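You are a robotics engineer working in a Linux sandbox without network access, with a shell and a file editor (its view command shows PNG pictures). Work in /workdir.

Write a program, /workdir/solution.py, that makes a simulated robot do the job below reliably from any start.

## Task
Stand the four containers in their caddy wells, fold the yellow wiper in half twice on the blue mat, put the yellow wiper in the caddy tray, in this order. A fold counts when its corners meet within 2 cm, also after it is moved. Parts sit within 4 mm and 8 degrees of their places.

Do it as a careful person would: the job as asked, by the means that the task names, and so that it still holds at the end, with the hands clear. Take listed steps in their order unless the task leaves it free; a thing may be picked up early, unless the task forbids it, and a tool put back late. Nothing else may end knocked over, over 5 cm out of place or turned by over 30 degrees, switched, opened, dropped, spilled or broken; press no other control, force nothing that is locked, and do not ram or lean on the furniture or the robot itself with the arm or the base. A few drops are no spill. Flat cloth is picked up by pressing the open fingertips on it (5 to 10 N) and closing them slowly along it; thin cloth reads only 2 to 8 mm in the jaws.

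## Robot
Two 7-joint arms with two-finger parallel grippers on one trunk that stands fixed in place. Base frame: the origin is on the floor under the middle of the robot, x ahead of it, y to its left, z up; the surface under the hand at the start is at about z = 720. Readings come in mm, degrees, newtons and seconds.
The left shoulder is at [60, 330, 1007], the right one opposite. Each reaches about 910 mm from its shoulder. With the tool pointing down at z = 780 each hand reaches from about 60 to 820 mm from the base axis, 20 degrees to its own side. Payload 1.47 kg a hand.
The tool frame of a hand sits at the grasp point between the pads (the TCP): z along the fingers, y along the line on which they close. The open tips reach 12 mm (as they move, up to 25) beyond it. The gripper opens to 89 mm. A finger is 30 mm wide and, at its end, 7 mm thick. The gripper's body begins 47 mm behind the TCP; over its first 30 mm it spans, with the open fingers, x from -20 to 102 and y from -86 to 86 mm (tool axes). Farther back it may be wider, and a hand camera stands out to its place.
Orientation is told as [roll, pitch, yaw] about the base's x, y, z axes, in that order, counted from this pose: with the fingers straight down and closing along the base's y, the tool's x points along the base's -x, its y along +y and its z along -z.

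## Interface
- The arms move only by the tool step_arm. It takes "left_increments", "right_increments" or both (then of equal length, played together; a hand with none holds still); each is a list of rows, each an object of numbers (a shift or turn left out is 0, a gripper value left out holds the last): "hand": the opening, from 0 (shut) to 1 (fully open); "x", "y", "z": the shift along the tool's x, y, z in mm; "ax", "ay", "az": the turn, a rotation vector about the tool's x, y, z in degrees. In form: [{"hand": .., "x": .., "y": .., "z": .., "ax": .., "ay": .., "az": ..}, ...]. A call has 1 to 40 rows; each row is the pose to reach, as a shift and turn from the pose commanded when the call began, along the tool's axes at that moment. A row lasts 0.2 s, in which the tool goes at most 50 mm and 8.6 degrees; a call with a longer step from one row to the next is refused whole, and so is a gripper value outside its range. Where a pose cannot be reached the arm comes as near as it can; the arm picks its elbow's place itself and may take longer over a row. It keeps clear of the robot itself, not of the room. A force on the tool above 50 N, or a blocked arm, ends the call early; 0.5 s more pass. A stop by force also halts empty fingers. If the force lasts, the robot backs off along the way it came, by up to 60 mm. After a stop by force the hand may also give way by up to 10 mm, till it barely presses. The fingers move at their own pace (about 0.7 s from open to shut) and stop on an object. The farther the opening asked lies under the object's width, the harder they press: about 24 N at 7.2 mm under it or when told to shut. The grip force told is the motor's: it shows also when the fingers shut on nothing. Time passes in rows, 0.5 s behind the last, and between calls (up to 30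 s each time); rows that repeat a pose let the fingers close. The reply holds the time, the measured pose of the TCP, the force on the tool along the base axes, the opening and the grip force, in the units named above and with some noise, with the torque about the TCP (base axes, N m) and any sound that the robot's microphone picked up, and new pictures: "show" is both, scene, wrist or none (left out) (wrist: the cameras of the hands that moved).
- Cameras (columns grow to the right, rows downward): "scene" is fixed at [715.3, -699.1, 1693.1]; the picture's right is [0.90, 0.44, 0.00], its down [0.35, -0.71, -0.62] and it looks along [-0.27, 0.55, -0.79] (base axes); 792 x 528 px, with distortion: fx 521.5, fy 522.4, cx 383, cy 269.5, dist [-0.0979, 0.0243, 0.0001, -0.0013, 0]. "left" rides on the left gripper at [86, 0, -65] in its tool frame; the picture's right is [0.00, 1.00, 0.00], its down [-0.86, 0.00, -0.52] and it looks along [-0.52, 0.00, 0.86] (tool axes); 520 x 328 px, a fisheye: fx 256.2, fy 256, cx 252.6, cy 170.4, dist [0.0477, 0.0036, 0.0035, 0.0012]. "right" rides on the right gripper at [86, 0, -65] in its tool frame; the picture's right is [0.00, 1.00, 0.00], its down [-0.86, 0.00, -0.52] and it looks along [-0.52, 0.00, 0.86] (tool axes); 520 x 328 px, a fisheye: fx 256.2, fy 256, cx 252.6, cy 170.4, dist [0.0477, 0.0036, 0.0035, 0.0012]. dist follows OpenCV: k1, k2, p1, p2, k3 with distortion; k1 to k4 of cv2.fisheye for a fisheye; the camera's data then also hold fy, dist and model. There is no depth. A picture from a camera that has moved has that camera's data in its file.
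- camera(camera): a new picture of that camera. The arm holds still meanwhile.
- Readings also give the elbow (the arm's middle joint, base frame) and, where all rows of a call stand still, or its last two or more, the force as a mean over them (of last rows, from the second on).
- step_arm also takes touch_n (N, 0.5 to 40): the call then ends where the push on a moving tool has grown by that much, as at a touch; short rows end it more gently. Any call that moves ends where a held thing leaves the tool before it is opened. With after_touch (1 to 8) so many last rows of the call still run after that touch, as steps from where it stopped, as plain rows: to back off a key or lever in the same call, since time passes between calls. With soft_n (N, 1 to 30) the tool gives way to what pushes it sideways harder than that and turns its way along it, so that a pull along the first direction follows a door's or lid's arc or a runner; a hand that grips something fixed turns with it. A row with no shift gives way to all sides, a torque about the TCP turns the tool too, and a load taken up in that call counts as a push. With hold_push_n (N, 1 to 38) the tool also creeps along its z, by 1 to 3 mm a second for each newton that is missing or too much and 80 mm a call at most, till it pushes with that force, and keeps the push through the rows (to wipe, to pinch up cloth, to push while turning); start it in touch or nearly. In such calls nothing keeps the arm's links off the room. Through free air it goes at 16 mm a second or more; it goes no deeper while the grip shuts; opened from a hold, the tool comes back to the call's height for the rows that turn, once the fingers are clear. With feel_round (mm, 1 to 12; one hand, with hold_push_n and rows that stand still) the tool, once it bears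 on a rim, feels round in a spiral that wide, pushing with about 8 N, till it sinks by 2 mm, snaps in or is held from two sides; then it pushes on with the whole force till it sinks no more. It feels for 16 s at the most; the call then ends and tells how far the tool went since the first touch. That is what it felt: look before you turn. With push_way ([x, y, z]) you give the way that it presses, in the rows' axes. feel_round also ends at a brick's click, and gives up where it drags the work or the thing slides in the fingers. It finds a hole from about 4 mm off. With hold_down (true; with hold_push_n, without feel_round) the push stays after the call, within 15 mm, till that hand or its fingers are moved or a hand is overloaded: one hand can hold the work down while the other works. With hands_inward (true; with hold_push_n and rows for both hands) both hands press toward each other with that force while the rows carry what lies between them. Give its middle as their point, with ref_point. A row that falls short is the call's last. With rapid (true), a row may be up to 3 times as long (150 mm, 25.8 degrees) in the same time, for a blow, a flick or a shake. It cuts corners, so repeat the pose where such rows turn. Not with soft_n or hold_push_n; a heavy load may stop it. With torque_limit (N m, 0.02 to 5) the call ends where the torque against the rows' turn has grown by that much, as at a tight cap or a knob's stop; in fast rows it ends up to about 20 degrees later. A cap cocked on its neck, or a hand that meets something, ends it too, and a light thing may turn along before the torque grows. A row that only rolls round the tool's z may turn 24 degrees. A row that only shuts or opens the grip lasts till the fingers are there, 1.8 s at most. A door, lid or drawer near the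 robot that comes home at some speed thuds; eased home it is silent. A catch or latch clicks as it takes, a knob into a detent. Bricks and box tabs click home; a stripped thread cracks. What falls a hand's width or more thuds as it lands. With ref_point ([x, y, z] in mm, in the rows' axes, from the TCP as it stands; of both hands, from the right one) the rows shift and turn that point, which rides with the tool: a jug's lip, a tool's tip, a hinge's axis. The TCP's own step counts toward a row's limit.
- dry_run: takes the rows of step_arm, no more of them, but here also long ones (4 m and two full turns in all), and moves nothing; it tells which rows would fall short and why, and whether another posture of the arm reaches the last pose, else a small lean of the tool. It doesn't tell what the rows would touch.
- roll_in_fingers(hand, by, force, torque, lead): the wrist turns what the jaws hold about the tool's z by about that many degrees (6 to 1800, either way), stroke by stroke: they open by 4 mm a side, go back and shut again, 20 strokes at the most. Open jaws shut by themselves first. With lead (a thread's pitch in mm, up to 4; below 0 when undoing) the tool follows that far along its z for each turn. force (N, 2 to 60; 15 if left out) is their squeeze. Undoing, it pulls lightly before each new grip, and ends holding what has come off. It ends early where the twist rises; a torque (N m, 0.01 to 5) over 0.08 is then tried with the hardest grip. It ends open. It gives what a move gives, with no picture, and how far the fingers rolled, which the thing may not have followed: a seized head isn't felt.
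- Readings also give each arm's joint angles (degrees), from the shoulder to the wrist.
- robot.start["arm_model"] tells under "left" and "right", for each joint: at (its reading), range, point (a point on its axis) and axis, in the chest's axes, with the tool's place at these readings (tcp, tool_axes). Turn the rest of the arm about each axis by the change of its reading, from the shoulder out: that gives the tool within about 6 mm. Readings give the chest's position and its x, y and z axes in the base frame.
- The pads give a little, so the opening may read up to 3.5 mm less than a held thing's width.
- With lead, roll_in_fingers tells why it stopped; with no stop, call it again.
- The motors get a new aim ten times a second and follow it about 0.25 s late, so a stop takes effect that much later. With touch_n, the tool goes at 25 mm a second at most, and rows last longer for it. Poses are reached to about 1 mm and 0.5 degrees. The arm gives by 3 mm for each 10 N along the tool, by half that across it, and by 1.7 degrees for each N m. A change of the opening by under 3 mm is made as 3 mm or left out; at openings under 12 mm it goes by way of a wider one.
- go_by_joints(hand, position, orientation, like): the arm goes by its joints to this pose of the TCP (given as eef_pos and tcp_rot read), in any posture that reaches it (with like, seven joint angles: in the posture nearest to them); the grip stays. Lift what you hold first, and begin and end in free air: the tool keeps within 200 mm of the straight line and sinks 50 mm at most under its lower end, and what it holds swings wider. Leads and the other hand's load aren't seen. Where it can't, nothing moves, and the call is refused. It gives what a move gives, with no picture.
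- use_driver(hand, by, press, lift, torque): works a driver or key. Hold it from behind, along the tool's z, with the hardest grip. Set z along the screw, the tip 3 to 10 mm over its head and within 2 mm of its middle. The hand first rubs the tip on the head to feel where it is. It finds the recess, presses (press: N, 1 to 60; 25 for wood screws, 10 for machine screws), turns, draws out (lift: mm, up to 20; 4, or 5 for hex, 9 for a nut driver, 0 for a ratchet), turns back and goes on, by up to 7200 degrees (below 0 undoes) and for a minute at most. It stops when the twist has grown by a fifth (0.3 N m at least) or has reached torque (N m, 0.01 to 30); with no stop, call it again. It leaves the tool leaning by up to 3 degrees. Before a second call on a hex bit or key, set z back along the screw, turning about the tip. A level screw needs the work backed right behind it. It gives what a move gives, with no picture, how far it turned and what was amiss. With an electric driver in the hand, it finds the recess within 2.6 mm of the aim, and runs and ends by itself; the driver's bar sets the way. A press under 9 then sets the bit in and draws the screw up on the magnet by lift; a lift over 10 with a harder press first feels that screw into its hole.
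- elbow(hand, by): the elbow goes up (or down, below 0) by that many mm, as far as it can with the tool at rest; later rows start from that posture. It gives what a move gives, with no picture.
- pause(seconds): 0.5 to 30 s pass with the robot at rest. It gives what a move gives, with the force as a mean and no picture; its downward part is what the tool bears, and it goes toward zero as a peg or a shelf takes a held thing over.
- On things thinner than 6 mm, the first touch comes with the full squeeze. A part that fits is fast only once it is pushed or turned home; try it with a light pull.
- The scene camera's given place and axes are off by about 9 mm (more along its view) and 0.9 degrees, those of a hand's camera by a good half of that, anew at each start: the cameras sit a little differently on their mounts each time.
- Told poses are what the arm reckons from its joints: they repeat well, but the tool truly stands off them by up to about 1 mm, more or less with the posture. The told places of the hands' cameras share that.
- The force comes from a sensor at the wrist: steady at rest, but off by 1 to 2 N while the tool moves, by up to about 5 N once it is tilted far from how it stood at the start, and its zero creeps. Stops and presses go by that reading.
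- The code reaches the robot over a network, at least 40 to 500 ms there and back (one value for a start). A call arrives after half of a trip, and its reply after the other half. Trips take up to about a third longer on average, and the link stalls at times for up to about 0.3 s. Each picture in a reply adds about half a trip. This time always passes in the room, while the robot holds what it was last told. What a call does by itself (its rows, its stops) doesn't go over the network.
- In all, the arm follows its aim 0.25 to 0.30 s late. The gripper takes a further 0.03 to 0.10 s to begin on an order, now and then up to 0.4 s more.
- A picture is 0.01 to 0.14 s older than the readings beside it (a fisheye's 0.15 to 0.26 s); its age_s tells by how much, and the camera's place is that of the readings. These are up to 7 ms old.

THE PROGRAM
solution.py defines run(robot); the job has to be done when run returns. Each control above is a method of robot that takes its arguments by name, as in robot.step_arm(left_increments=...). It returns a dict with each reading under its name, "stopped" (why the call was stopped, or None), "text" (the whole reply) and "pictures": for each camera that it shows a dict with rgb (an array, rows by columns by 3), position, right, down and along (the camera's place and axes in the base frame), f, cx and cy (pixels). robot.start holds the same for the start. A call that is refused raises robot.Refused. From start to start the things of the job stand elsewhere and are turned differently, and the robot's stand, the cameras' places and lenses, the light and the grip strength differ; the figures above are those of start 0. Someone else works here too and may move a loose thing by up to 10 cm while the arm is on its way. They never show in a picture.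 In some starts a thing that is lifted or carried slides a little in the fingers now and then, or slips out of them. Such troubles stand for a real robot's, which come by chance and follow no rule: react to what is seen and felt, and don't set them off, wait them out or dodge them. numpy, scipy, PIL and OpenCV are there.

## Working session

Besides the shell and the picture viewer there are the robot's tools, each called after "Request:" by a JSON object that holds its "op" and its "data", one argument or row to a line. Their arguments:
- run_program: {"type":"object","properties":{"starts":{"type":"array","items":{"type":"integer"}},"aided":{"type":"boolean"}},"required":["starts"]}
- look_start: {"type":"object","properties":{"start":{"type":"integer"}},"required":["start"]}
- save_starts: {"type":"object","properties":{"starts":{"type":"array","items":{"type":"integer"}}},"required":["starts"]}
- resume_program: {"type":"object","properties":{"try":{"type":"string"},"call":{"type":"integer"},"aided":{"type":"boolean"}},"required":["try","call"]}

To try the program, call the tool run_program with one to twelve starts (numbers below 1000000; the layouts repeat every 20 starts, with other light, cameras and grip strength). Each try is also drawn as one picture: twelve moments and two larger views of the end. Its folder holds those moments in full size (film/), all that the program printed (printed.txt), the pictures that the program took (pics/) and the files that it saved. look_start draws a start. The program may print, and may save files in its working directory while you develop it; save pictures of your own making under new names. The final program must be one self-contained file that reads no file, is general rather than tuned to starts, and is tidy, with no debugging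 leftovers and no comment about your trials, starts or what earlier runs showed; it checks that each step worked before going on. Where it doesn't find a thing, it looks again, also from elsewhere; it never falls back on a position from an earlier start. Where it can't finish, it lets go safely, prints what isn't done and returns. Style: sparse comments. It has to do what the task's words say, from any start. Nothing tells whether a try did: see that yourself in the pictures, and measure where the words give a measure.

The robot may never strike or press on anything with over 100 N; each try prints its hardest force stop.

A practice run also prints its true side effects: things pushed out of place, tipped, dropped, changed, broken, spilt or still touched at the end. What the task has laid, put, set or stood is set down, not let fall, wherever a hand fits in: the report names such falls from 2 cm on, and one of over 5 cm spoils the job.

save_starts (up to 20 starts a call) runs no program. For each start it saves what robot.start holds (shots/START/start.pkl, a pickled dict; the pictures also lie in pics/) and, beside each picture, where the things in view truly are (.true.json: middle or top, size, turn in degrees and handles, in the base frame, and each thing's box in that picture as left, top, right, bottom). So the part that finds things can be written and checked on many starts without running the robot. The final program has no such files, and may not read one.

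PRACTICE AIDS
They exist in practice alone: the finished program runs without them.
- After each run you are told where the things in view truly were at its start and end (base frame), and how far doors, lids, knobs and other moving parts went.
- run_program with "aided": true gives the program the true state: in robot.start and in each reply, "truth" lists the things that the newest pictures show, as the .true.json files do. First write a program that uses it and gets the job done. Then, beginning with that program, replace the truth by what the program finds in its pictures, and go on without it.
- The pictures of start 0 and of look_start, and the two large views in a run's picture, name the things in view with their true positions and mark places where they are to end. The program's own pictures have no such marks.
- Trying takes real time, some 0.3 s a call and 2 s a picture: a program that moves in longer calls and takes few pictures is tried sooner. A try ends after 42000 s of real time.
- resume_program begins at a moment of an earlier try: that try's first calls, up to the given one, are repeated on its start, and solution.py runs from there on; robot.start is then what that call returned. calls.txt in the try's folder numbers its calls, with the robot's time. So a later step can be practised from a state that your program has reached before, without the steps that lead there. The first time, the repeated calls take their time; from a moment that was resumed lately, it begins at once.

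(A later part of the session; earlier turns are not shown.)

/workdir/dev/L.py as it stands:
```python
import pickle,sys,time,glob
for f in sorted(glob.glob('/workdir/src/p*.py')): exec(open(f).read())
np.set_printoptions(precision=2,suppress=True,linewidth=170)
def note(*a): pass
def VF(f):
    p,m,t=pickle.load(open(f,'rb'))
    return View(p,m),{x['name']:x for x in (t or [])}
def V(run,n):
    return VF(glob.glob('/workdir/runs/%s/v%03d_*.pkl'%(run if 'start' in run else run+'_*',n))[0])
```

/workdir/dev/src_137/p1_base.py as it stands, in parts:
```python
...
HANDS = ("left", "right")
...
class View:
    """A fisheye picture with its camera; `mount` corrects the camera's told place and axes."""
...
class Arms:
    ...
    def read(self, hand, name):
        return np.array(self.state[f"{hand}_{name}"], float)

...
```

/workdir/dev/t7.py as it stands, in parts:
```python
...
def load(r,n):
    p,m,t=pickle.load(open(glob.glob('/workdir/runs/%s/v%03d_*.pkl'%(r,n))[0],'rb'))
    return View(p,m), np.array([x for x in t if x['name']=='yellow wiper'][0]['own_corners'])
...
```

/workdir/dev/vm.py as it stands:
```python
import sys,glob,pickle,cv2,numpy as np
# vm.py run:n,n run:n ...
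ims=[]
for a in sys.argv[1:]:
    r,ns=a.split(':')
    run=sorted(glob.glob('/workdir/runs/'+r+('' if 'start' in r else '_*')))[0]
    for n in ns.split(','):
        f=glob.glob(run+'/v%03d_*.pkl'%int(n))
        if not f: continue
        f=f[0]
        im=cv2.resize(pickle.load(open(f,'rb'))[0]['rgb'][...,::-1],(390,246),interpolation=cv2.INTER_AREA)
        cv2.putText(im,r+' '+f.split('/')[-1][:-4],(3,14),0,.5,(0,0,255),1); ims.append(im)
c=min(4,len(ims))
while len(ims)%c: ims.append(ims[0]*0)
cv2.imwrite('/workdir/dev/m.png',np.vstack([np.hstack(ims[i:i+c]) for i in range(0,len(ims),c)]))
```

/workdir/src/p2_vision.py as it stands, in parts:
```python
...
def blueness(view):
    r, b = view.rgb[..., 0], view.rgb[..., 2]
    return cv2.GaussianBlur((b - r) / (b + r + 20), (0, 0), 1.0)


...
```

```bash
cd /workdir; python3 dev/vm.py 138_start35:1,2,3,4; python3 dev/sum.py 138
```

```text
== 20: !(the swab canister did not go into its well ) seated 4 t394 near274
 | l q0.0 c0:54 w3.6 | b55 !(the wiper lies in a bundle 438.50) | l q1.3 c2:3 w2.8 | b72 r q0.9 c0:2 w2.4 g393 | b79 l q1.3 c1:2 w2.4 g242 | m292/287/271 w8.0,2.8 | m291/294/294 FLAT t633
 w2.4,2.4 strip flaw 1.7 [[-147,0,7],[147,-2,4],[150,1,2],[-149,1,1]] 7 w6.4,4.1 pinched v86 [[-114,76,6],[117,72,3],[120,76,2],[-115,76,1]]
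  P [149.5 149. ] stagger 5.50 heel 3.81 d 135.23 true ([[-1,-1,1,1],[-1,0,-1,2],[9,1,2,4]],8)
  M v89 fan 4.70 curl 2.25 true ([[-1,-1,1,1],[-1,0,-1,2],[9,1,2,4]],8)
  P [149.  148.5] stagger 5.50 heel 3.83 d 135.16 true ([[-1,-1,1,1],[-1,0,-1,2],[9,1,2,4]],8) w3.2
  P [145.5 146.5] stagger 5.50 heel 3.80 d 137.00 true ([[-1,-1,1,0],[-1,-2,0,3],[15,5,6,7]],10)
  M v93 fan 5.74 curl 4.46 true ([[-1,-1,1,0],[-1,-2,0,3],[15,5,6,7]],10) PASSED 1 REDO 759.10
 | l q0.5 c0:2 w6.9 w2.4 | b62 r q0.7 c2:1 w3.2 g369 | b57 l q1.3 c3:3 w2.4 g254 | m293/276/272 w2.8,2.8 | m290/293/293 FLAT t965
 w2.4,2.4 strip flaw 3.1 [[149,0,1],[-148,-1,1],[-149,1,3],[149,0,3]] 4.50 w5.2,3.2 <stopped in row 1 (left hand): the held thing left the tool; the commanded pose is now the measured one> w6.0,4.3 pinched v101 [[109,84,1],[-113,73,3],[-102,80,2],[106,86,2]]
  P [148.  149.5] stagger 8.50 heel 10.77 d 136.91 true ([[3,-2,-4,3],[0,12,-4,-8],[2,8,5,1]],22)
  M v104 fan 23.03 curl 3.22 true ([[3,-2,-4,3],[0,12,-4,-8],[2,8,5,1]],22) REDO 1080.10
 | l q0.5 c0:6 w2.8 | b68 r q1.2 c0:2 w2.8 g383 | b79 l q1.2 c3:3 w3.2 g243 | b71 !(the wiper cannot be taken where it lies 1242.20) | l q0.5 c2:4 w9.7 w3.6 | b64 r q0.9 c1:3 w8.8 w2.8 g212 | b102 l q1.3 c0:2 w2.8 g231 | RESULT timeup
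== 26: !(the swab canister slipped ) seated 4 t216 near224
 | l q0.0 c0:43 w4.8 | b70 r q0.1 c2:3 w3.7 g247 | b94 l q1.2 c1:1 w2.2 g257 | m291/278/270 w2.2,5.2 | m293/293/292 FLAT t403
 w2.2,2.2 strip flaw 4.5 [[148,2,1],[147,1,3],[-145,-1,16],[-150,-1,2]] 7 w4.1,4.1 pinched v50 [[117,73,1],[105,76,2],[-110,68,16],[-114,70,2]]
  P [151. 147.] stagger 3.50 heel 5.66 d 135.25 true ([[4,-2,-6,5],[10,-8,-1,-1],[1,1,26,5]],29)
  M v53 fan 14.03 curl 20.15 true ([[4,-2,-6,5],[10,-8,-1,-1],[1,1,26,5]],29)
  M v55 fan 11.73 curl 16.03 true ([[1,-4,-1,3],[10,-8,-1,-1],[1,1,18,5]],20)
  M v57 fan 13.80 curl 15.78 true ([[1,-4,-1,3],[10,-8,-1,-1],[1,1,18,5]],20) REDO 516.00
 | l q0.5 c2:5 w3.0 | b63 r q0.4 c0:4 w1.9 w3.3 g359 | b81 l q1.3 c1:2 w2.2 g241 | b61 r q0.0 c0:3 w3.7 g241 | b65 r q0.1 c0:6 w7.8 w3.3 g223 | b66 r q0.3 c0:13 w3.7 g220 | b81 l q0.4 c1:8 w4.1 g216 | !(a pleat does not come out 878.10) | l q0.5 c1:2 w6.7 w7.0 w6.7 | b75 r q0.5 c3:3 w3.0 g338 | b81 l q1.2 c0:1 w2.2 g252 | b64 r q0.5 c1:7 w1.9 g227 | b43 | b55 !(the wiper lies in a bundle 1156.30) | l q0.5 c1:7 w1.9 w1.5 w8.9 | b49 !(the wiper lies in a bundle 1247.00) | l q0.6 c3:4 w1.9 w1.9 w3.3 | b61 r q0.5 c1:1 w1.9 w1.9 w9.6 g335 | RESULT timeup
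== 27: <stopped in row 8 (right hand): the held thing left the tool; the commanded pose is now the measured on> !(a move ended early (stopped in row 8 (right hand): the held ) !(the duster can slipped ) <left hand : row 5 (row 5: the arm is stretched; short by 8.0 mm and 0.0 degrees) [[549, 109, 834, 135,> seated 4 t396 near274
 | l q0.0 c0:46 w10.7 | b82 r q1.3 c2:3 w2.7 g318 | b80 l q1.3 c1:1 w2.3 g240 | m288/274/277 w2.3,6.3 | m292/294/294 FLAT t574
 w2.3,2.3 strip flaw 3.1 [[149,1,1],[147,0,3],[-146,-1,14],[-149,0,1]] 4.50 w5.7,4.0 pinched v65 [[118,74,1],[114,73,3],[-114,71,14],[-117,73,1]]
  P [150.5 148.5] stagger 5.50 heel 5.74 d 135.06 true ([[2,0,-4,2],[-1,-2,0,3],[2,1,19,4]],18)
  M v68 fan 6.72 curl 14.52 true ([[2,0,-4,2],[-1,-2,0,3],[2,1,19,4]],18)
  M v70 fan 6.74 curl 14.40 true ([[2,-1,-3,2],[-1,-2,-1,3],[2,1,18,4]],17)
  M v72 fan 6.69 curl 14.02 true ([[2,-1,-3,1],[-1,-2,0,3],[2,1,17,4]],16)
  P [149.5 148.5] stagger 4.50 heel 3.81 d 135.03 true ([[2,-1,-3,1],[-1,-2,0,3],[2,1,17,4]],16) w2.7
  P [142.5 143.5] stagger 6.00 heel 11.47 d 113.11 true ([[3,2,-5,1],[0,-2,0,3],[7,5,21,8]],17)
  M v76 fan 4.68 curl 13.83 true ([[3,2,-5,1],[0,-2,0,3],[7,5,21,8]],17) PASSED 1 REDO 739.60
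 | l q0.5 c0:2 w2.7 | b68 r q1.3 c0:3 w2.1 g380 | b81 l q1.3 c1:2 w2.1 g263 | b63 r q0.0 c0:5 w3.6 g243 | b67 !(the wiper cannot be taken where it lies 937.40) | l q0.5 c2:4 w2.3 | b57 r q0.6 c1:6 w5.7 w5.7 w6.3 g211 | b114 r q1.3 c1:1 w2.3 g236 | b121 l q1.1 c0:1 w2.3 g257 | m290/256/235 w2.3,5.7 | m291/289/289 FLAT t1220
 w2.3,2.7 strip flaw 2.2 [[149,1,2],[-143,1,12],[-151,-3,1],[145,1,1]] 7 w8.4,3.6 pinched v95 [[117,76,2],[-104,75,11],[-115,73,1],[114,76,1]]
  P [152.5 148. ] stagger 6.50 heel 11.76 d 134.59 true ([[0,-3,2,1],[-3,-9,8,4],[1,18,2,1]],23)
  M v98 fan 20.36 curl 15.35 true ([[0,-3,2,1],[-3,-9,8,4],[1,18,2,1]],23) REDO 1312.80
 | RESULT timeup
== 29: !(the duster can did not go into its well ) seated 4 t255 near274
 | l q0.0 c0:34 w4.9 | b67 r q1.2 c1:1 w2.3 g230 | b59 l q0.3 c0:86 w7.5 w6.4 g233 | b54 | b88 l q1.3 c3:2 w2.3 g393 | b84 !(the wiper cannot be taken where it lies 477.60) | l q1.3 c2:2 w2.9 | b61 r q0.6 c1:4 w2.3 g245 | b70 l q0.5 c3:3 w6.7 w6.4 w3.2 g348 | b66 !(the wiper cannot be taken where it lies 667.60) | l q1.3 c2:2 w2.9 | b48 !(the wiper lies in a bundle 729.60) | l q0.5 c0:128 w7.2 w8.4 w11.6 | b45 !(the wiper lies in a bundle 817.10) | l q0.7 c2:7 w2.3 | b70 r q0.6 c3:66 w6.7 w8.7 w0.9 <stopped in row 19 (right hand): the held thing left the tool; the commanded pose is now the measured o> !(the wiper slipped out 921.40) | l q0.9 c3:95 w8.1 w4.9 w6.4 | b80 r q0.5 c2:7 w5.2 w4.9 g224 | b70 l q1.1 c3:3 w6.4 w4.3 g203 | b112 r q0.9 c1:2 w2.3 g366 | b77 l q1.3 c0:2 w3.5 g245 | b62 r q0.6 c3:10 w6.1 g228 | b40 | b54 !(the wiper lies in a bundle 1320.70) !(the wiper does not lie flat 1329.00) | RESULT timeup
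== 30: !(the rinse bottle is not where it was seen ) seated 4 t247 near268
 | l q0.0 c3:25 w4.8 | b80 r q1.2 c1:4 w2.4 g259 | b74 l q1.2 c2:1 w2.4 g249 | b111 r q1.3 c3:3 w2.4 g252 | m290/253/243 w5.6,2.9 | m294/291/289 FLAT t487
 w4.0,2.9 w2.9,2.9 strip flaw 2.9 [[-150,1,1],[145,-2,4],[150,-3,10],[-145,4,1]] 7 w11.2,5.6 <stopped in row 1 (left hand): the held thing left the tool; the commanded pose is now the measured one> w11.2,4.5 <stopped in row 1 (left hand): the held thing left the tool; the commanded pose is now the measured one> w10.9,6.7 pinched v62 [[-109,79,1],[113,66,4],[114,67,8],[-100,83,2]]
  P [162. 155.] stagger 19.50 heel 28.60 d 139.29 true ([[8,-5,-5,1],[11,15,-3,-23],[1,1,1,1]],39) REDO 642.50
 | l q0.5 c2:7 w4.5 w6.1 w6.7 | b81 r q0.9 c2:51 w3.5 g242 | b95 l q1.3 c2:1 w2.4 g315 | b58 r q0.8 c1:4 w5.6 w6.7 w4.8 g378 | b86 r q1.3 c1:3 w2.4 g250 | m291/283/268 w2.4,6.1 | m288/292/290 FLAT t1036
 w2.4,6.1 w2.9,2.9 strip flaw 6.7 [[-153,0,5],[-143,2,3],[151,-2,3],[144,0,1]] 4.50 w4.5,5.6 pinched v74 [[-116,73,5],[-103,76,2],[118,72,3],[113,73,1]]
  P [152.5 150.5] stagger 10.50 heel 14.68 d 134.90 true ([[4,-3,-1,0],[3,-11,2,7],[9,4,1,3]],18)
  M v77 fan 20.99 curl 9.37 true ([[4,-3,-1,0],[3,-11,2,7],[9,4,1,3]],18) REDO 1147.60
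 | l q0.5 c2:4 w1.9 w5.1 w2.4 | b72 r q0.9 c2:135 w2.4 g241 | b52 | b85 l q1.1 c1:2 w2.4 g309 | b98 r q1.3 c0:3 w3.2 g227 | RESULT timeup
== 32: seated 4 t322 near374
 | l q0.0 c3:15 w3.5 | b65 r q1.3 c2:2 w2.5 g270 | m290/268/152 w4.5,4.5 | m291/290/291 FLAT t477
 w2.5,2.5 strip flaw 3.6 [[148,1,1],[-149,1,1],[-147,0,6],[147,-2,3]] 7 w4.8,4.0 pinched v56 [[113,78,1],[-111,73,1],[-100,81,3],[113,75,3]]
  P [150.5 152.5] stagger 11.00 heel 18.52 d 132.01 true ([[-4,5,4,-6],[1,1,-5,3],[2,3,7,1]],14)
  M v59 fan 9.64 curl 1.00 true ([[-4,5,4,-6],[1,1,-5,3],[2,3,7,1]],14)
  P [150. 153.] stagger 12.00 heel 19.97 d 131.94 true ([[-4,5,4,-6],[1,1,-5,3],[2,3,7,1]],14) w4.5
  P [147. 143.] stagger 4.50 heel 5.42 d 123.34 true ([[-2,6,-3,0],[1,4,-6,2],[7,7,16,5]],16)
  M v63 fan 3.75 curl -1.39 true ([[-2,6,-3,0],[1,4,-6,2],[7,7,16,5]],16) PASSED 1 REDO 630.10
 | r q0.5 c1:2 w2.5 | b72 l q1.3 c0:2 w2.5 g383 | b77 !(the wiper cannot be taken where it lies 723.10) | l q1.3 c1:2 w3.5 | b65 r q0.5 c2:6 w3.2 g240 | b64 !(the wiper cannot be taken where it lies 843.50) | l q0.4 c0:3 w4.5 w4.5 w5.2 | b58 r q0.6 c2:2 w2.5 g359 | b75 l q1.3 c1:2 w2.5 g254 | b58 r q0.1 c2:7 w2.8 g244 | b57 !(the wiper cannot be taken where it lies 1094.50) | l q0.7 c0:3 w2.5 | b56 r q1.0 c3:106 w6.8 w3.2 g271 | b44 | b43 !(the wiper lies in a bundle 1256.30) | l q0.4 c0:12 w2.8 | b60 r q1.3 c3:1 w3.5 g237 | b110 l q0.2 c1:27 w2.5 g366 | RESULT timeup
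== 33: seated 4 t256 near424
 | l q0.0 c0:16 w10.5 | b68 !(the wiper cannot be taken where it lies 302.10) | l q1.3 c3:5 w2.3 | b76 r q0.7 c0:1 w5.7 w5.2 w6.7 g228 | b53 | b73 r q0.9 c0:10 w3.1 g288 | b78 l q1.3 c0:1 w3.1 g325 | b60 !(the wiper cannot be taken where it lies 580.00) | l q1.2 c3:41 w7.6 w8.0 w8.0 | b53 !(the wiper lies in a bundle 664.10) | l q0.8 c1:5 w1.7 w2.3 | b100 r q0.8 c3:1 w2.3 g382 | b79 l q1.2 c2:1 w8.4 w7.6 w4.8 g223 | b56 !(the wiper cannot be taken where it lies 858.10) | l q0.5 c1:4 w3.1 | b69 r q1.1 c0:2 w2.7 g232 | b78 l q1.3 c3:3 w3.6 g245 | m284/255/182 w2.3,4.8 | m290/290/292 FLAT t1063
 w2.3,2.3 strip flaw 3.0 [[-142,-4,21],[-150,2,1],[147,2,1],[146,1,3]] 4.50 w5.7,3.6 pinched v75 [[-107,70,21],[-115,75,1],[118,74,1],[118,72,3]]
  P [160.5 148.5] stagger 10.50 heel 5.73 d 135.94 true ([[-3,2,1,0],[-10,29,-10,-9],[21,1,5,3]],45)
  M v78 fan 41.93 curl 12.63 true ([[-3,2,1,0],[-10,29,-10,-9],[21,1,5,3]],45) REDO 1155.10
 | l q0.5 c3:18 w2.3 | b63 r q0.6 c3:87 w8.0 w7.1 w8.0 g248 | b55 | b57 r q0.6 c2:9 w2.7 g376 | b86 l q1.2 c3:3 w2.3 g258 | RESULT timeup
== 34: seated 4 t253 near225
 | l q0.0 c3:75 w4.1 | b73 r q0.8 c1:2 w2.4 g308 | b95 l q1.3 c0:3 w2.4 g246 | m289/283/286 FLAT t402
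 w2.4,2.4 strip flaw 3.9 [[150,-1,1],[-149,0,1],[-147,1,2],[146,-1,3]] 7 <stopped in row 6 (left hand): the held thing left the tool; the commanded pose is now the measured one> w4.8,3.6 pinched v51 [[124,63,1],[-113,69,1],[-112,70,3],[119,64,3]]
  P [149.  148.5] stagger 5.50 heel 5.70 d 135.28 true ([[-2,1,4,-3],[1,3,0,-4],[1,2,4,1]],8)
  M v54 fan 4.70 curl 0.22 true ([[-2,1,4,-3],[1,3,0,-4],[1,2,4,1]],8)
  P [149. 149.] stagger 5.50 heel 8.32 d 135.90 true ([[-2,1,4,-3],[1,3,0,-4],[1,2,4,1]],8) w4.3
  P [144. 142.] stagger 3.00 heel 6.64 d 118.99 true ([[0,0,1,-1],[0,1,2,-3],[6,7,9,5]],6)
  M v58 fan 6.56 curl 3.43 true ([[0,0,1,-1],[0,1,2,-3],[6,7,9,5]],6) PASSED 1 REDO 540.40
 | l q0.5 c0:2 w4.8 w2.4 | b70 r q1.3 c0:2 w2.4 g230 | b77 l q1.1 c3:3 w2.9 g242 | m286/232/222 w4.3,4.3 | m288/290/289 FLAT t761
 w2.4,4.3 w2.9,2.9 strip flaw 4.9 [[-149,-6,6],[-145,1,8],[151,2,1],[144,3,4]] 4.50 w5.3,6.0 pinched v68 [[-115,65,7],[-111,71,9],[115,73,1],[104,74,3]]
  P [152.5 149. ] stagger 8.50 heel 6.75 d 135.29 true ([[-1,2,3,-4],[3,5,5,-13],[9,8,2,2]],20)
  M v71 fan 21.86 curl 5.68 true ([[-1,2,3,-4],[3,5,5,-13],[9,8,2,2]],20) REDO 879.80
 | l q0.5 c0:6 w3.6 | b62 r q0.4 c2:5 w2.4 g380 | b85 l q1.3 c1:1 w2.4 g251 | m291/277/284 w2.4,4.8 | m292/292/291 FLAT t1079
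 w2.4,2.4 strip flaw 2.8 [[147,-2,4],[148,-1,5],[-147,3,3],[-148,0,3]] 7 w7.9,8.4 pinched v80 [[114,73,4],[109,74,5],[-116,77,3],[-117,76,2]]
  P [148. 147.] stagger 6.50 heel 5.97 d 132.27 true ([[9,-42,17,16],[7,-23,6,11],[1,5,7,7]],67)
  M v83 fan 6.83 curl 6.27 true ([[9,-42,17,16],[7,-23,6,11],[1,5,7,7]],67)
  M v85 fan 6.86 curl 3.63 true ([[9,-42,17,16],[7,-23,6,11],[1,5,5,5]],67)
  P [148.5 147.5] stagger 6.00 heel 4.93 d 131.86 true ([[8,-42,17,16],[7,-24,6,11],[1,5,5,5]],67) w4.3
  P [151.5 151.5] stagger 5.00 heel 4.28 d 124.68 true ([[6,-24,8,10],[5,-19,6,9],[5,11,14,14]],45)
  M v89 fan 4.82 curl 9.86 true ([[6,-24,8,10],[5,-19,6,9],[5,11,14,14]],45) PASSED 3 RESULT True 1257.80
== 35: RESULT False 35.50
== 36: seated 4 t218 near224
 | l q0.0 c0:36 w7.8 | b69 r q1.3 c2:2 w3.0 g289 | b65 l q1.3 c1:1 w2.2 g251 | m289/280/271 w2.2,5.5 | m293/293/293 FLAT t401
 w2.2,2.2 strip flaw 3.1 [[148,2,1],[147,1,3],[-145,-2,15],[-150,-1,3]] 7 w4.8,3.7 pinched v52 [[117,76,1],[104,78,2],[-107,73,13],[-112,72,3]]
  P [152. 152.] stagger 15.00 heel 5.68 d 135.29 true ([[6,-1,-3,-2],[1,-16,3,12],[1,3,18,5]],28)
  M v55 fan 19.24 curl 12.08 true ([[6,-1,-3,-2],[1,-16,3,12],[1,3,18,5]],28) REDO 484.40
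 | l q0.5 c0:9 w3.7 | b69 r q1.2 c0:1 w3.3 g224 | b76 l q0.2 c2:13 w1.9 w3.0 g253 | b81 l q1.3 c1:1 w6.3 w2.2 g234 | b105 r q1.1 c2:7 w3.0 g228 | m285/209/144 w6.3,5.5 | l q1.1 c2:5 w3.0 | b62 r q0.5 c0:3 w3.3 g385 | b87 l q1.2 c3:3 w1.9 w1.9 w1.9 !(the wiper slipped out 891.90) | l q0.6 c0:82 w4.4 w8.1 w5.2 | b47 !(the wiper lies in a bundle 971.80) | l q0.9 c3:2 w1.9 w1.9 w4.4 | b59 !(the wiper cannot be taken where it lies 1046.90) | l q0.7 c3:2 w1.9 w1.9 w5.2 | b60 r q0.1 c1:6 w1.5 w2.2 g339 | b84 l q0.6 c0:1 w3.3 g237 | b57 r q0.0 c1:4 w3.3 g234 | b57 r q0.6 c3:6 w6.7 g181 | b55 | b87 l q1.1 c1:2 w8.5 w2.2 g367 | RESULT timeup
== 38: <stopped in row 6 (right hand): the held thing left the tool; the commanded pose is now the measured on> !(a move ended early (stopped in row 6 (right hand): the held ) !(the duster can did not go into its well ) !(the swab canister did not go into its well ) !(the swab canister is not in the fingers ) !(the swab canister is not in the fingers ) !(the swab canister is not in the fingers ) !(the swab canister is not in the fingers ) !(the swab canister is not in the fingers ) !(the duster can is not where it was seen ) <stopped in row 22 (right hand): the held thing left the tool; the commanded pose is now the measured o> !(a move ended early (stopped in row 22 (right hand): the held) <stopped in row 5 (right hand): the held thing left the tool; the commanded pose is now the measured on> !(a move ended early (stopped in row 5 (right hand): the held ) <right hand : row 6 (row 6: the arm is stretched; short by 11.0 mm and 0.0 degrees) [[378, 550, 1019, 1> seated 4 t748 near224
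 | l q0.0 c3:11 w3.6 | b66 r q1.1 c2:2 w2.3 g271 | b108 l q1.3 c1:2 w0.0 w2.3 g244 | b99 r q1.3 c0:1 w2.3 g232 | b114 l q1.3 c3:32 w2.6 g246 | b102 r q1.2 c2:1 w2.3 g206 | b128 l q1.3 c1:3 w2.3 g254 | m289/268/268 w2.3,2.3 | m289/290/293 FLAT t1129
 w2.6,2.6 strip flaw 2.6 [[149,0,4],[146,-2,5],[-147,1,4],[-149,1,1]] 7 w5.6,4.0 pinched v124 [[118,70,4],[112,67,5],[-114,70,4],[-116,69,1]]
  P [151.5 146.5] stagger 5.00 heel 5.72 d 137.43 true ([[3,-5,1,1],[10,-8,-1,-1],[1,3,8,2]],20)
  M v127 fan 13.11 curl 5.81 true ([[3,-5,1,1],[10,-8,-1,-1],[1,3,8,2]],20)
  P [151.5 147. ] stagger 5.50 heel 4.82 d 137.35 true ([[3,-5,1,1],[10,-8,-1,-1],[1,3,8,2]],20) w5.0
  P [140.5 142.5] stagger 5.00 heel 4.80 d 143.93 true ([[1,-3,1,1],[5,-8,2,1],[5,8,11,7]],14)
  M v131 fan 14.97 curl 6.54 true ([[1,-3,1,1],[5,-8,2,1],[5,8,11,7]],14) PASSED 1 REDO 1263.70
 | RESULT timeup
== 39: !(the lens fluid vial did not go into its well ) seated 4 t228 near225
 | l q0.0 c3:12 w5.2 | b78 r q1.2 c1:4 w2.4 g368 | b84 l q1.3 c2:3 w2.8 g253 | b65 r q0.5 c3:34 w5.6 g211 | b55 | b68 r q0.6 c3:3 w2.4 g248 | b61 l q0.0 c2:14 w7.3 w10.1 g265 | m288/272/267 w2.8,5.6 | m286/290/290 FLAT t596
 w2.4,2.4 strip flaw 3.1 [[-150,-3,1],[145,2,5],[148,-1,9],[-144,2,4]] 4.50 w8.0,3.8 pinched v60 [[-115,71,1],[113,74,5],[115,71,9],[-107,75,4]]
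  P [152.5 149.5] stagger 6.50 heel 10.62 d 134.63 true ([[2,0,-2,0],[7,3,-2,-9],[2,2,2,9]],18)
  M v63 fan 19.37 curl 6.71 true ([[2,0,-2,0],[7,3,-2,-9],[2,2,2,9]],18) REDO 669.60
 | l q0.5 c2:2 w5.2 w2.4 | b54 !(the wiper lies in a bundle 729.20) | l q1.3 c1:1 w3.1 | b73 r q0.9 c3:1 w2.8 g257 | b101 l q1.3 c0:2 w2.8 g241 | b107 r q1.2 c1:2 w2.4 g244 | b107 l q1.2 c2:5 w2.4 g243 | m288/255/206 w2.8,5.6 | m290/291/291 FLAT t1015
 w2.4,2.4 strip flaw 3.5 [[-151,-3,5],[-145,1,7],[150,1,8],[145,1,3]] 7 w8.4,6.6 pinched v79 [[-112,71,5],[-106,75,8],[120,75,6],[115,75,2]]
  P [149.  147.5] stagger 4.00 heel 5.54 d 131.82 true ([[0,-3,3,0],[4,-6,0,2],[13,14,1,3]],15)
  M v82 fan 11.57 curl 10.55 true ([[0,-3,3,0],[4,-6,0,2],[13,14,1,3]],15)
  M v84 fan 12.36 curl 8.32 true ([[0,-3,2,0],[4,-6,0,2],[11,12,1,3]],13)
  P [149.5 147. ] stagger 5.00 heel 4.83 d 131.96 true ([[0,-3,2,0],[4,-6,0,2],[11,12,1,3]],13) w4.9
  P [141.5 138.5] stagger 6.50 heel 13.61 d 119.84 true ([[-1,-6,6,2],[5,-6,0,1],[18,18,6,8]],18)
  M v88 fan 9.44 curl 9.64 true ([[-1,-6,6,2],[5,-6,0,1],[18,18,6,8]],18) PASSED 2 REDO 1161.70
 | r q0.5 c3:1 w2.4 | b76 l q1.1 c0:64 w5.6 w6.6 w6.3 g239 | b83 r q1.1 c0:21 w2.8 g280 | b44 | b68 l q0.9 c3:45 w7.3 w2.8 g217 | b118 r q0.9 c1:26 w2.8 g330 | RESULT timeup
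```

View /workdir/dev/m.png

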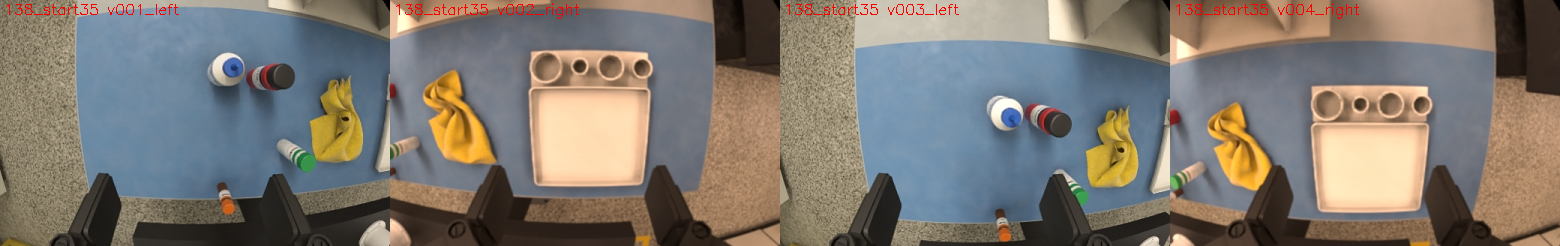

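View /workdir/runs/138_start35/pics/000_scene.png

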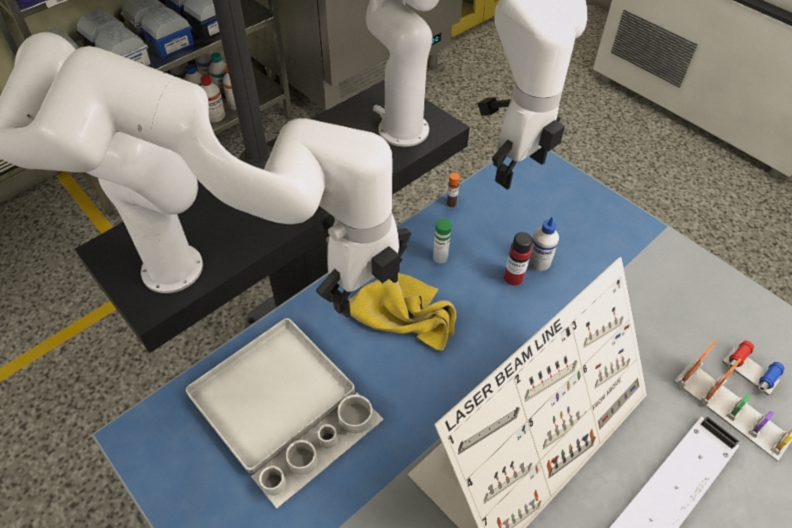

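Request:
{"op": "save_starts", "data": {
  "starts": [1000,1001,1002,1003,1004,1005,1006,1007,1008,1009,1010,1011,1012,1013,1014,1015,1016,1017,1018,1019]
}}

```text
shots/1000: start.pkl, pics/000_scene.true.json, pics/000_right.true.json, pics/000_left.true.json
shots/1001: start.pkl, pics/000_scene.true.json, pics/000_right.true.json, pics/000_left.true.json
shots/1002: start.pkl, pics/000_scene.true.json, pics/000_right.true.json, pics/000_left.true.json
shots/1003: start.pkl, pics/000_scene.true.json, pics/000_right.true.json, pics/000_left.true.json
shots/1004: start.pkl, pics/000_scene.true.json, pics/000_right.true.json, pics/000_left.true.json
shots/1005: start.pkl, pics/000_scene.true.json, pics/000_right.true.json, pics/000_left.true.json
shots/1006: start.pkl, pics/000_scene.true.json, pics/000_right.true.json, pics/000_left.true.json
shots/1007: start.pkl, pics/000_scene.true.json, pics/000_right.true.json, pics/000_left.true.json
shots/1008: start.pkl, pics/000_scene.true.json, pics/000_right.true.json, pics/000_left.true.json
shots/1009: start.pkl, pics/000_scene.true.json, pics/000_right.true.json, pics/000_left.true.json
shots/1010: start.pkl, pics/000_scene.true.json, pics/000_right.true.json, pics/000_left.true.json
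shots/1011: start.pkl, pics/000_scene.true.json, pics/000_right.true.json, pics/000_left.true.json
shots/1012: start.pkl, pics/000_scene.true.json, pics/000_right.true.json, pics/000_left.true.json
shots/1013: start.pkl, pics/000_scene.true.json, pics/000_right.true.json, pics/000_left.true.json
shots/1014: start.pkl, pics/000_scene.true.json, pics/000_right.true.json, pics/000_left.true.json
shots/1015: start.pkl, pics/000_scene.true.json, pics/000_right.true.json, pics/000_left.true.json
shots/1016: start.pkl, pics/000_scene.true.json, pics/000_right.true.json, pics/000_left.true.json
shots/1017: start.pkl, pics/000_scene.true.json, pics/000_right.true.json, pics/000_left.true.json
shots/1018: start.pkl, pics/000_scene.true.json, pics/000_right.true.json, pics/000_left.true.json
shots/1019: start.pkl, pics/000_scene.true.json, pics/000_right.true.json, pics/000_left.true.json
```

Request:
{"op": "save_starts", "data": {
  "starts": [1020,1021,1022,1023,1024,1025,1026,1027,1028,1029,1030,1031,1032,1033,1034,1035,1036,1037,1038,1039]
}}

```text
shots/1020: start.pkl, pics/000_scene.true.json, pics/000_right.true.json, pics/000_left.true.json
shots/1021: start.pkl, pics/000_scene.true.json, pics/000_right.true.json, pics/000_left.true.json
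shots/1022: start.pkl, pics/000_scene.true.json, pics/000_right.true.json, pics/000_left.true.json
shots/1023: start.pkl, pics/000_scene.true.json, pics/000_right.true.json, pics/000_left.true.json
shots/1024: start.pkl, pics/000_scene.true.json, pics/000_right.true.json, pics/000_left.true.json
shots/1025: start.pkl, pics/000_scene.true.json, pics/000_right.true.json, pics/000_left.true.json
shots/1026: start.pkl, pics/000_scene.true.json, pics/000_right.true.json, pics/000_left.true.json
shots/1027: start.pkl, pics/000_scene.true.json, pics/000_right.true.json, pics/000_left.true.json
shots/1028: start.pkl, pics/000_scene.true.json, pics/000_right.true.json, pics/000_left.true.json
shots/1029: start.pkl, pics/000_scene.true.json, pics/000_right.true.json, pics/000_left.true.json
shots/1030: start.pkl, pics/000_scene.true.json, pics/000_right.true.json, pics/000_left.true.json
shots/1031: start.pkl, pics/000_scene.true.json, pics/000_right.true.json, pics/000_left.true.json
shots/1032: start.pkl, pics/000_scene.true.json, pics/000_right.true.json, pics/000_left.true.json
shots/1033: start.pkl, pics/000_scene.true.json, pics/000_right.true.json, pics/000_left.true.json
shots/1034: start.pkl, pics/000_scene.true.json, pics/000_right.true.json, pics/000_left.true.json
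shots/1035: start.pkl, pics/000_scene.true.json, pics/000_right.true.json, pics/000_left.true.json
shots/1036: start.pkl, pics/000_scene.true.json, pics/000_right.true.json, pics/000_left.true.json
shots/1037: start.pkl, pics/000_scene.true.json, pics/000_right.true.json, pics/000_left.true.json
shots/1038: start.pkl, pics/000_scene.true.json, pics/000_right.true.json, pics/000_left.true.json
shots/1039: start.pkl, pics/000_scene.true.json, pics/000_right.true.json, pics/000_left.true.json
```

Request:
{"op": "save_starts", "data": {
  "starts": [1040,1041,1042,1043,1044,1045,1046,1047,1048,1049,1050,1051,1052,1053,1054,1055,1056,1057,1058,1059]
}}

```text
shots/1040: start.pkl, pics/000_scene.true.json, pics/000_right.true.json, pics/000_left.true.json
shots/1041: start.pkl, pics/000_scene.true.json, pics/000_right.true.json, pics/000_left.true.json
shots/1042: start.pkl, pics/000_scene.true.json, pics/000_right.true.json, pics/000_left.true.json
shots/1043: start.pkl, pics/000_scene.true.json, pics/000_right.true.json, pics/000_left.true.json
shots/1044: start.pkl, pics/000_scene.true.json, pics/000_right.true.json, pics/000_left.true.json
shots/1045: start.pkl, pics/000_scene.true.json, pics/000_right.true.json, pics/000_left.true.json
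shots/1046: start.pkl, pics/000_scene.true.json, pics/000_right.true.json, pics/000_left.true.json
shots/1047: start.pkl, pics/000_scene.true.json, pics/000_right.true.json, pics/000_left.true.json
shots/1048: start.pkl, pics/000_scene.true.json, pics/000_right.true.json, pics/000_left.true.json
shots/1049: start.pkl, pics/000_scene.true.json, pics/000_right.true.json, pics/000_left.true.json
shots/1050: start.pkl, pics/000_scene.true.json, pics/000_right.true.json, pics/000_left.true.json
shots/1051: start.pkl, pics/000_scene.true.json, pics/000_right.true.json, pics/000_left.true.json
shots/1052: start.pkl, pics/000_scene.true.json, pics/000_right.true.json, pics/000_left.true.json
shots/1053: start.pkl, pics/000_scene.true.json, pics/000_right.true.json, pics/000_left.true.json
shots/1054: start.pkl, pics/000_scene.true.json, pics/000_right.true.json, pics/000_left.true.json
shots/1055: start.pkl, pics/000_scene.true.json, pics/000_right.true.json, pics/000_left.true.json
shots/1056: start.pkl, pics/000_scene.true.json, pics/000_right.true.json, pics/000_left.true.json
shots/1057: start.pkl, pics/000_scene.true.json, pics/000_right.true.json, pics/000_left.true.json
shots/1058: start.pkl, pics/000_scene.true.json, pics/000_right.true.json, pics/000_left.true.json
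shots/1059: start.pkl, pics/000_scene.true.json, pics/000_right.true.json, pics/000_left.true.json
```

```bash
cd /workdir; cat > dev/t13.py <<'E'
exec(open('dev/L.py').read())
import os
rows=[]
for s in sorted(map(int,os.listdir('shots'))):
    st=pickle.load(open('shots/%d/start.pkl'%s,'rb'))
    for h in HANDS:
        v=View(st['pictures'][h]); b=blueness(v); m=b>0.08
        c=np.median(v.rgb[m],axis=0) if m.sum()>500 else np.zeros(3)
        g=cv2.cvtColor(v.rgb,cv2.COLOR_RGB2GRAY)
        noise=np.median(np.abs(g-cv2.GaussianBlur(g,(0,0),1.5))[m])
        rows.append((s,h,*c,(c[2]-c[0])/(c[2]+c[0]+20),c[1]/np.sqrt(c[0]*c[2]+1),noise,(v.rgb.max(-1)>252).mean()))
for f in sorted(glob.glob('runs/138_*/v00[12]_*.pkl')):
    v,_=VF(f); b=blueness(v); m=b>0.08; c=np.median(v.rgb[m],axis=0);g=cv2.cvtColor(v.rgb,cv2.COLOR_RGB2GRAY)
    rows.append((f[9:16],f[22:-4],*c,(c[2]-c[0])/(c[2]+c[0]+20),c[1]/np.sqrt(c[0]*c[2]+1),np.median(np.abs(g-cv2.GaussianBlur(g,(0,0),1.5))[m]),(v.rgb.max(-1)>252).mean()))
for k,name in ((5,'blue'),(6,'green'),(3,'bright'),(7,'noise'),(8,'sat')):
    r=sorted(rows,key=lambda x:x[k]); print(name, np.percentile([x[k] for x in r],[0,5,25,50,75,95,100]))
    for x in r[:3]+r[-3:]: print('  ',x[0],x[1],np.array(x[2:]))
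E
python3 dev/t13.py
```

```text
blue [0.09 0.18 0.2  0.23 0.24 0.27 0.31]
   start35 right [104.   113.   126.     0.09   0.99   0.41   0.09]
   start30 left [ 93.   113.   128.     0.15   1.04   0.5    0.  ]
   1014 left [138.   165.   190.     0.15   1.02   0.51   0.05]
   1030 left [111.   164.   215.     0.3    1.06   0.79   0.01]
   1024 left [103.   147.   203.     0.31   1.02   0.73   0.  ]
   1049 right [ 99.   144.   198.     0.31   1.03   0.98   0.08]
green [0.99 1.   1.02 1.02 1.03 1.05 1.11]
   start35 right [104.   113.   126.     0.09   0.99   0.41   0.09]
   1049 left [126.   162.   211.     0.24   0.99   0.5    0.02]
   9 left [128.   160.   201.     0.21   1.     1.27   0.01]
   1011 right [ 96.   135.   166.     0.25   1.07   0.48   0.  ]
   1032 left [171.   225.   255.     0.19   1.08   0.72   0.45]
   7 left [177.   235.   254.     0.17   1.11   1.02   0.56]
bright [105.   118.   133.75 149.   163.25 178.85 235.  ]
   start33 left [ 76.   105.   141.     0.27   1.01   1.     0.  ]
   start32 left [ 82.   108.   138.     0.23   1.02   0.73   0.  ]
   start20 right [ 84.   109.   137.     0.22   1.02   0.54   0.  ]
   6 right [147.   195.   254.     0.25   1.01   0.64   0.47]
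   1032 left [171.   225.   255.     0.19   1.08   0.72   0.45]
   7 left [177.   235.   254.     0.17   1.11   1.02   0.56]
noise [0.41 0.5  0.63 0.84 1.23 1.52 1.82]
   start35 right [104.   113.   126.     0.09   0.99   0.41   0.09]
   16 left [128.   170.   215.     0.24   1.02   0.46   0.01]
   1034 right [124.   162.   204.     0.23   1.02   0.47   0.07]
   1041 left [120.   167.   218.     0.27   1.03   1.62   0.02]
   1052 left [118.   158.   200.     0.24   1.03   1.63   0.  ]
   1013 right [134.   175.   217.     0.22   1.03   1.82   0.12]
sat [0.   0.   0.   0.01 0.06 0.14 0.56]
   2 right [ 95.   120.   149.     0.2    1.01   1.23   0.  ]
   3 left [100.   129.   156.     0.2    1.03   0.91   0.  ]
   4 right [ 93.   122.   150.     0.22   1.03   1.19   0.  ]
   1032 left [171.   225.   255.     0.19   1.08   0.72   0.45]
   6 right [147.   195.   254.     0.25   1.01   0.64   0.47]
   7 left [177.   235.   254.     0.17   1.11   1.02   0.56]
```

```bash
cd /workdir; cat > dev/t14.py <<'E'
exec(open('dev/L.py').read())
def mc(rgb):
    r,b=rgb[...,0],rgb[...,2]; bl=cv2.GaussianBlur((b-r)/(b+r+20),(0,0),1)
    t=np.percentile(bl,92); m=bl>t-0.05
    c=np.median(rgb[m],axis=0); return c,(c[2]-c[0])/(c[2]+c[0]+20),m.mean()
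for run in sorted(glob.glob('runs/138_*'))+sorted(glob.glob('runs/127_*')):
  for h in HANDS:
    c0=mc(cv2.imread(run+'/pics/000_%s.png'%h)[...,::-1].astype(np.float32))
    L=[mc(VF(f)[0].rgb) for f in sorted(glob.glob(run+'/v*_%s.pkl'%h))]
    b=np.array([x[1] for x in L]); g=np.array([x[0][1] for x in L]); s=np.array([x[2] for x in L])
    print(run[5:],h,'start %.2f %d share %.2f'%(c0[1],c0[0][1],c0[2]),'blue',np.percentile(b,[0,50,100]),'G',np.percentile(g,[0,50,100]),'corr %.2f'%np.corrcoef(b,s)[0,1],'minshare %.2f'%s.min())
E
python3 dev/t14.py
```

```text
138_start20 left start 0.26 180 share 0.40 blue [0.26 0.27 0.28] G [118. 134. 178.] corr 0.24 minshare 0.26
138_start20 right start 0.21 158 share 0.37 blue [0.19 0.23 0.24] G [104. 121. 174.] corr 0.23 minshare 0.09
138_start26 left start 0.22 158 share 0.42 blue [0.22 0.23 0.24] G [109. 133. 157.] corr -0.04 minshare 0.24
138_start26 right start 0.24 145 share 0.37 blue [0.24 0.25 0.26] G [ 95. 118. 155.] corr 0.43 minshare 0.15
138_start27 left start 0.22 145 share 0.46 blue [0.22 0.23 0.24] G [115. 140. 171.] corr 0.30 minshare 0.24
138_start27 right start 0.23 150 share 0.29 blue [0.21 0.25 0.26] G [104. 133. 176.] corr 0.35 minshare 0.09
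138_start29 left start 0.23 158 share 0.47 blue [0.24 0.26 0.26] G [113. 128. 157.] corr 0.16 minshare 0.37
138_start29 right start 0.23 149 share 0.37 blue [0.23 0.25 0.26] G [ 95. 121. 171.] corr 0.45 minshare 0.16
138_start30 left start 0.13 150 share 0.42 blue [0.13 0.14 0.15] G [113. 139. 155.] corr -0.34 minshare 0.26
138_start30 right start 0.18 143 share 0.32 blue [0.17 0.19 0.19] G [115.  138.5 174. ] corr 0.30 minshare 0.13
138_start32 left start 0.21 146 share 0.28 blue [0.22 0.24 0.24] G [102.  117.5 144. ] corr -0.04 minshare 0.26
138_start32 right start 0.24 136 share 0.32 blue [0.08 0.25 0.26] G [109. 124. 181.] corr 0.03 minshare 0.15
138_start33 left start 0.26 143 share 0.13 blue [0.27 0.27 0.28] G [105. 133. 158.] corr -0.56 minshare 0.24
138_start33 right start 0.21 147 share 0.32 blue [0.22 0.23 0.24] G [ 97. 124. 152.] corr 0.13 minshare 0.16
138_start34 left start 0.25 149 share 0.17 blue [0.25 0.26 0.27] G [110.  139.5 155. ] corr 0.55 minshare 0.24
138_start34 right start 0.20 142 share 0.40 blue [0.09 0.21 0.22] G [104. 126. 167.] corr 0.25 minshare 0.16
138_start35 left start 0.17 162 share 0.45 blue [0.19 0.19 0.19] G [127. 136. 146.] corr -0.77 minshare 0.38
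138_start35 right start 0.04 162 share 0.34 blue [0.06 0.06 0.06] G [113. 117. 122.] corr -0.95 minshare 0.28
138_start36 left start 0.22 160 share 0.34 blue [0.21 0.23 0.24] G [111. 124. 162.] corr 0.21 minshare 0.28
138_start36 right start 0.19 148 share 0.36 blue [0.19 0.2  0.22] G [102. 125. 169.] corr -0.05 minshare 0.12
138_start38 left start 0.25 170 share 0.41 blue [0.24 0.27 0.27] G [118.  129.5 171. ] corr 0.10 minshare 0.23
138_start38 right start 0.24 148 share 0.35 blue [0.19 0.25 0.27] G [105. 129. 179.] corr 0.21 minshare 0.13
138_start39 left start 0.24 161 share 0.39 blue [0.24 0.26 0.27] G [107. 135. 177.] corr -0.10 minshare 0.27
138_start39 right start 0.22 163 share 0.37 blue [0.21 0.24 0.25] G [108. 126. 196.] corr 0.32 minshare 0.08
127_start10 left start 0.23 136 share 0.46 blue [0.21 0.24 0.24] G [ 99.  114.5 133. ] corr -0.14 minshare 0.38
127_start10 right start 0.24 148 share 0.36 blue [0.24 0.25 0.26] G [ 97. 122. 160.] corr 0.09 minshare 0.13
127_start11 left start 0.23 182 share 0.42 blue [0.24 0.26 0.26] G [128. 143. 167.] corr 0.12 minshare 0.35
127_start11 right start 0.23 118 share 0.29 blue [0.22 0.24 0.25] G [ 91. 110. 165.] corr -0.26 minshare 0.12
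127_start12 left start 0.27 131 share 0.15 blue [0.26 0.27 0.28] G [103. 129. 139.] corr -0.11 minshare 0.35
127_start12 right start 0.27 136 share 0.31 blue [0.27 0.28 0.3 ] G [ 96. 114. 148.] corr 0.17 minshare 0.11
127_start13 left start 0.23 131 share 0.27 blue [0.24 0.24 0.25] G [108.  123.5 136. ] corr -0.09 minshare 0.37
127_start13 right start 0.23 133 share 0.34 blue [0.23 0.24 0.25] G [108. 128. 152.] corr 0.09 minshare 0.16
127_start14 left start 0.19 151 share 0.17 blue [0.18 0.19 0.2 ] G [118.  145.5 160. ] corr -0.23 minshare 0.38
127_start14 right start 0.22 166 share 0.41 blue [0.22 0.23 0.24] G [121.  144.5 181. ] corr 0.24 minshare 0.11
127_start15 left start 0.25 147 share 0.47 blue [0.25 0.26 0.27] G [ 95. 112. 138.] corr -0.01 minshare 0.31
127_start15 right start 0.24 138 share 0.32 blue [0.23 0.25 0.26] G [ 98. 118. 142.] corr 0.77 minshare 0.15
127_start16 left start 0.24 170 share 0.38 blue [0.24 0.25 0.26] G [114. 136. 154.] corr -0.17 minshare 0.38
127_start16 right start 0.26 144 share 0.35 blue [0.26 0.27 0.28] G [101.  128.5 165. ] corr 0.31 minshare 0.12
127_start18 left start 0.20 145 share 0.34 blue [0.21 0.22 0.22] G [100. 128. 158.] corr -0.49 minshare 0.34
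127_start18 right start 0.18 117 share 0.36 blue [0.18 0.19 0.21] G [ 97. 114. 157.] corr 0.01 minshare 0.12
127_start19 left start 0.25 169 share 0.42 blue [0.24 0.26 0.27] G [120.  138.5 172. ] corr -0.10 minshare 0.29
127_start19 right start 0.20 158 share 0.35 blue [0.2  0.22 0.23] G [104.  138.5 194. ] corr 0.02 minshare 0.14
127_start4 left start 0.22 166 share 0.36 blue [0.23 0.24 0.24] G [107. 133. 182.] corr 0.05 minshare 0.34
127_start4 right start 0.22 122 share 0.37 blue [0.22 0.23 0.24] G [ 92. 109. 146.] corr 0.43 minshare 0.15
127_start6 left start 0.26 168 share 0.44 blue [0.26 0.27 0.28] G [100. 144. 174.] corr 0.10 minshare 0.28
127_start6 right start 0.27 191 share 0.30 blue [0.24 0.28 0.29] G [133.  165.5 205. ] corr 0.34 minshare 0.12
127_start9 left start 0.21 160 share 0.36 blue [0.21 0.23 0.24] G [125. 132. 158.] corr 0.24 minshare 0.38
127_start9 right start 0.21 166 share 0.36 blue [0.22 0.23 0.24] G [101. 131. 177.] corr 0.13 minshare 0.16
```

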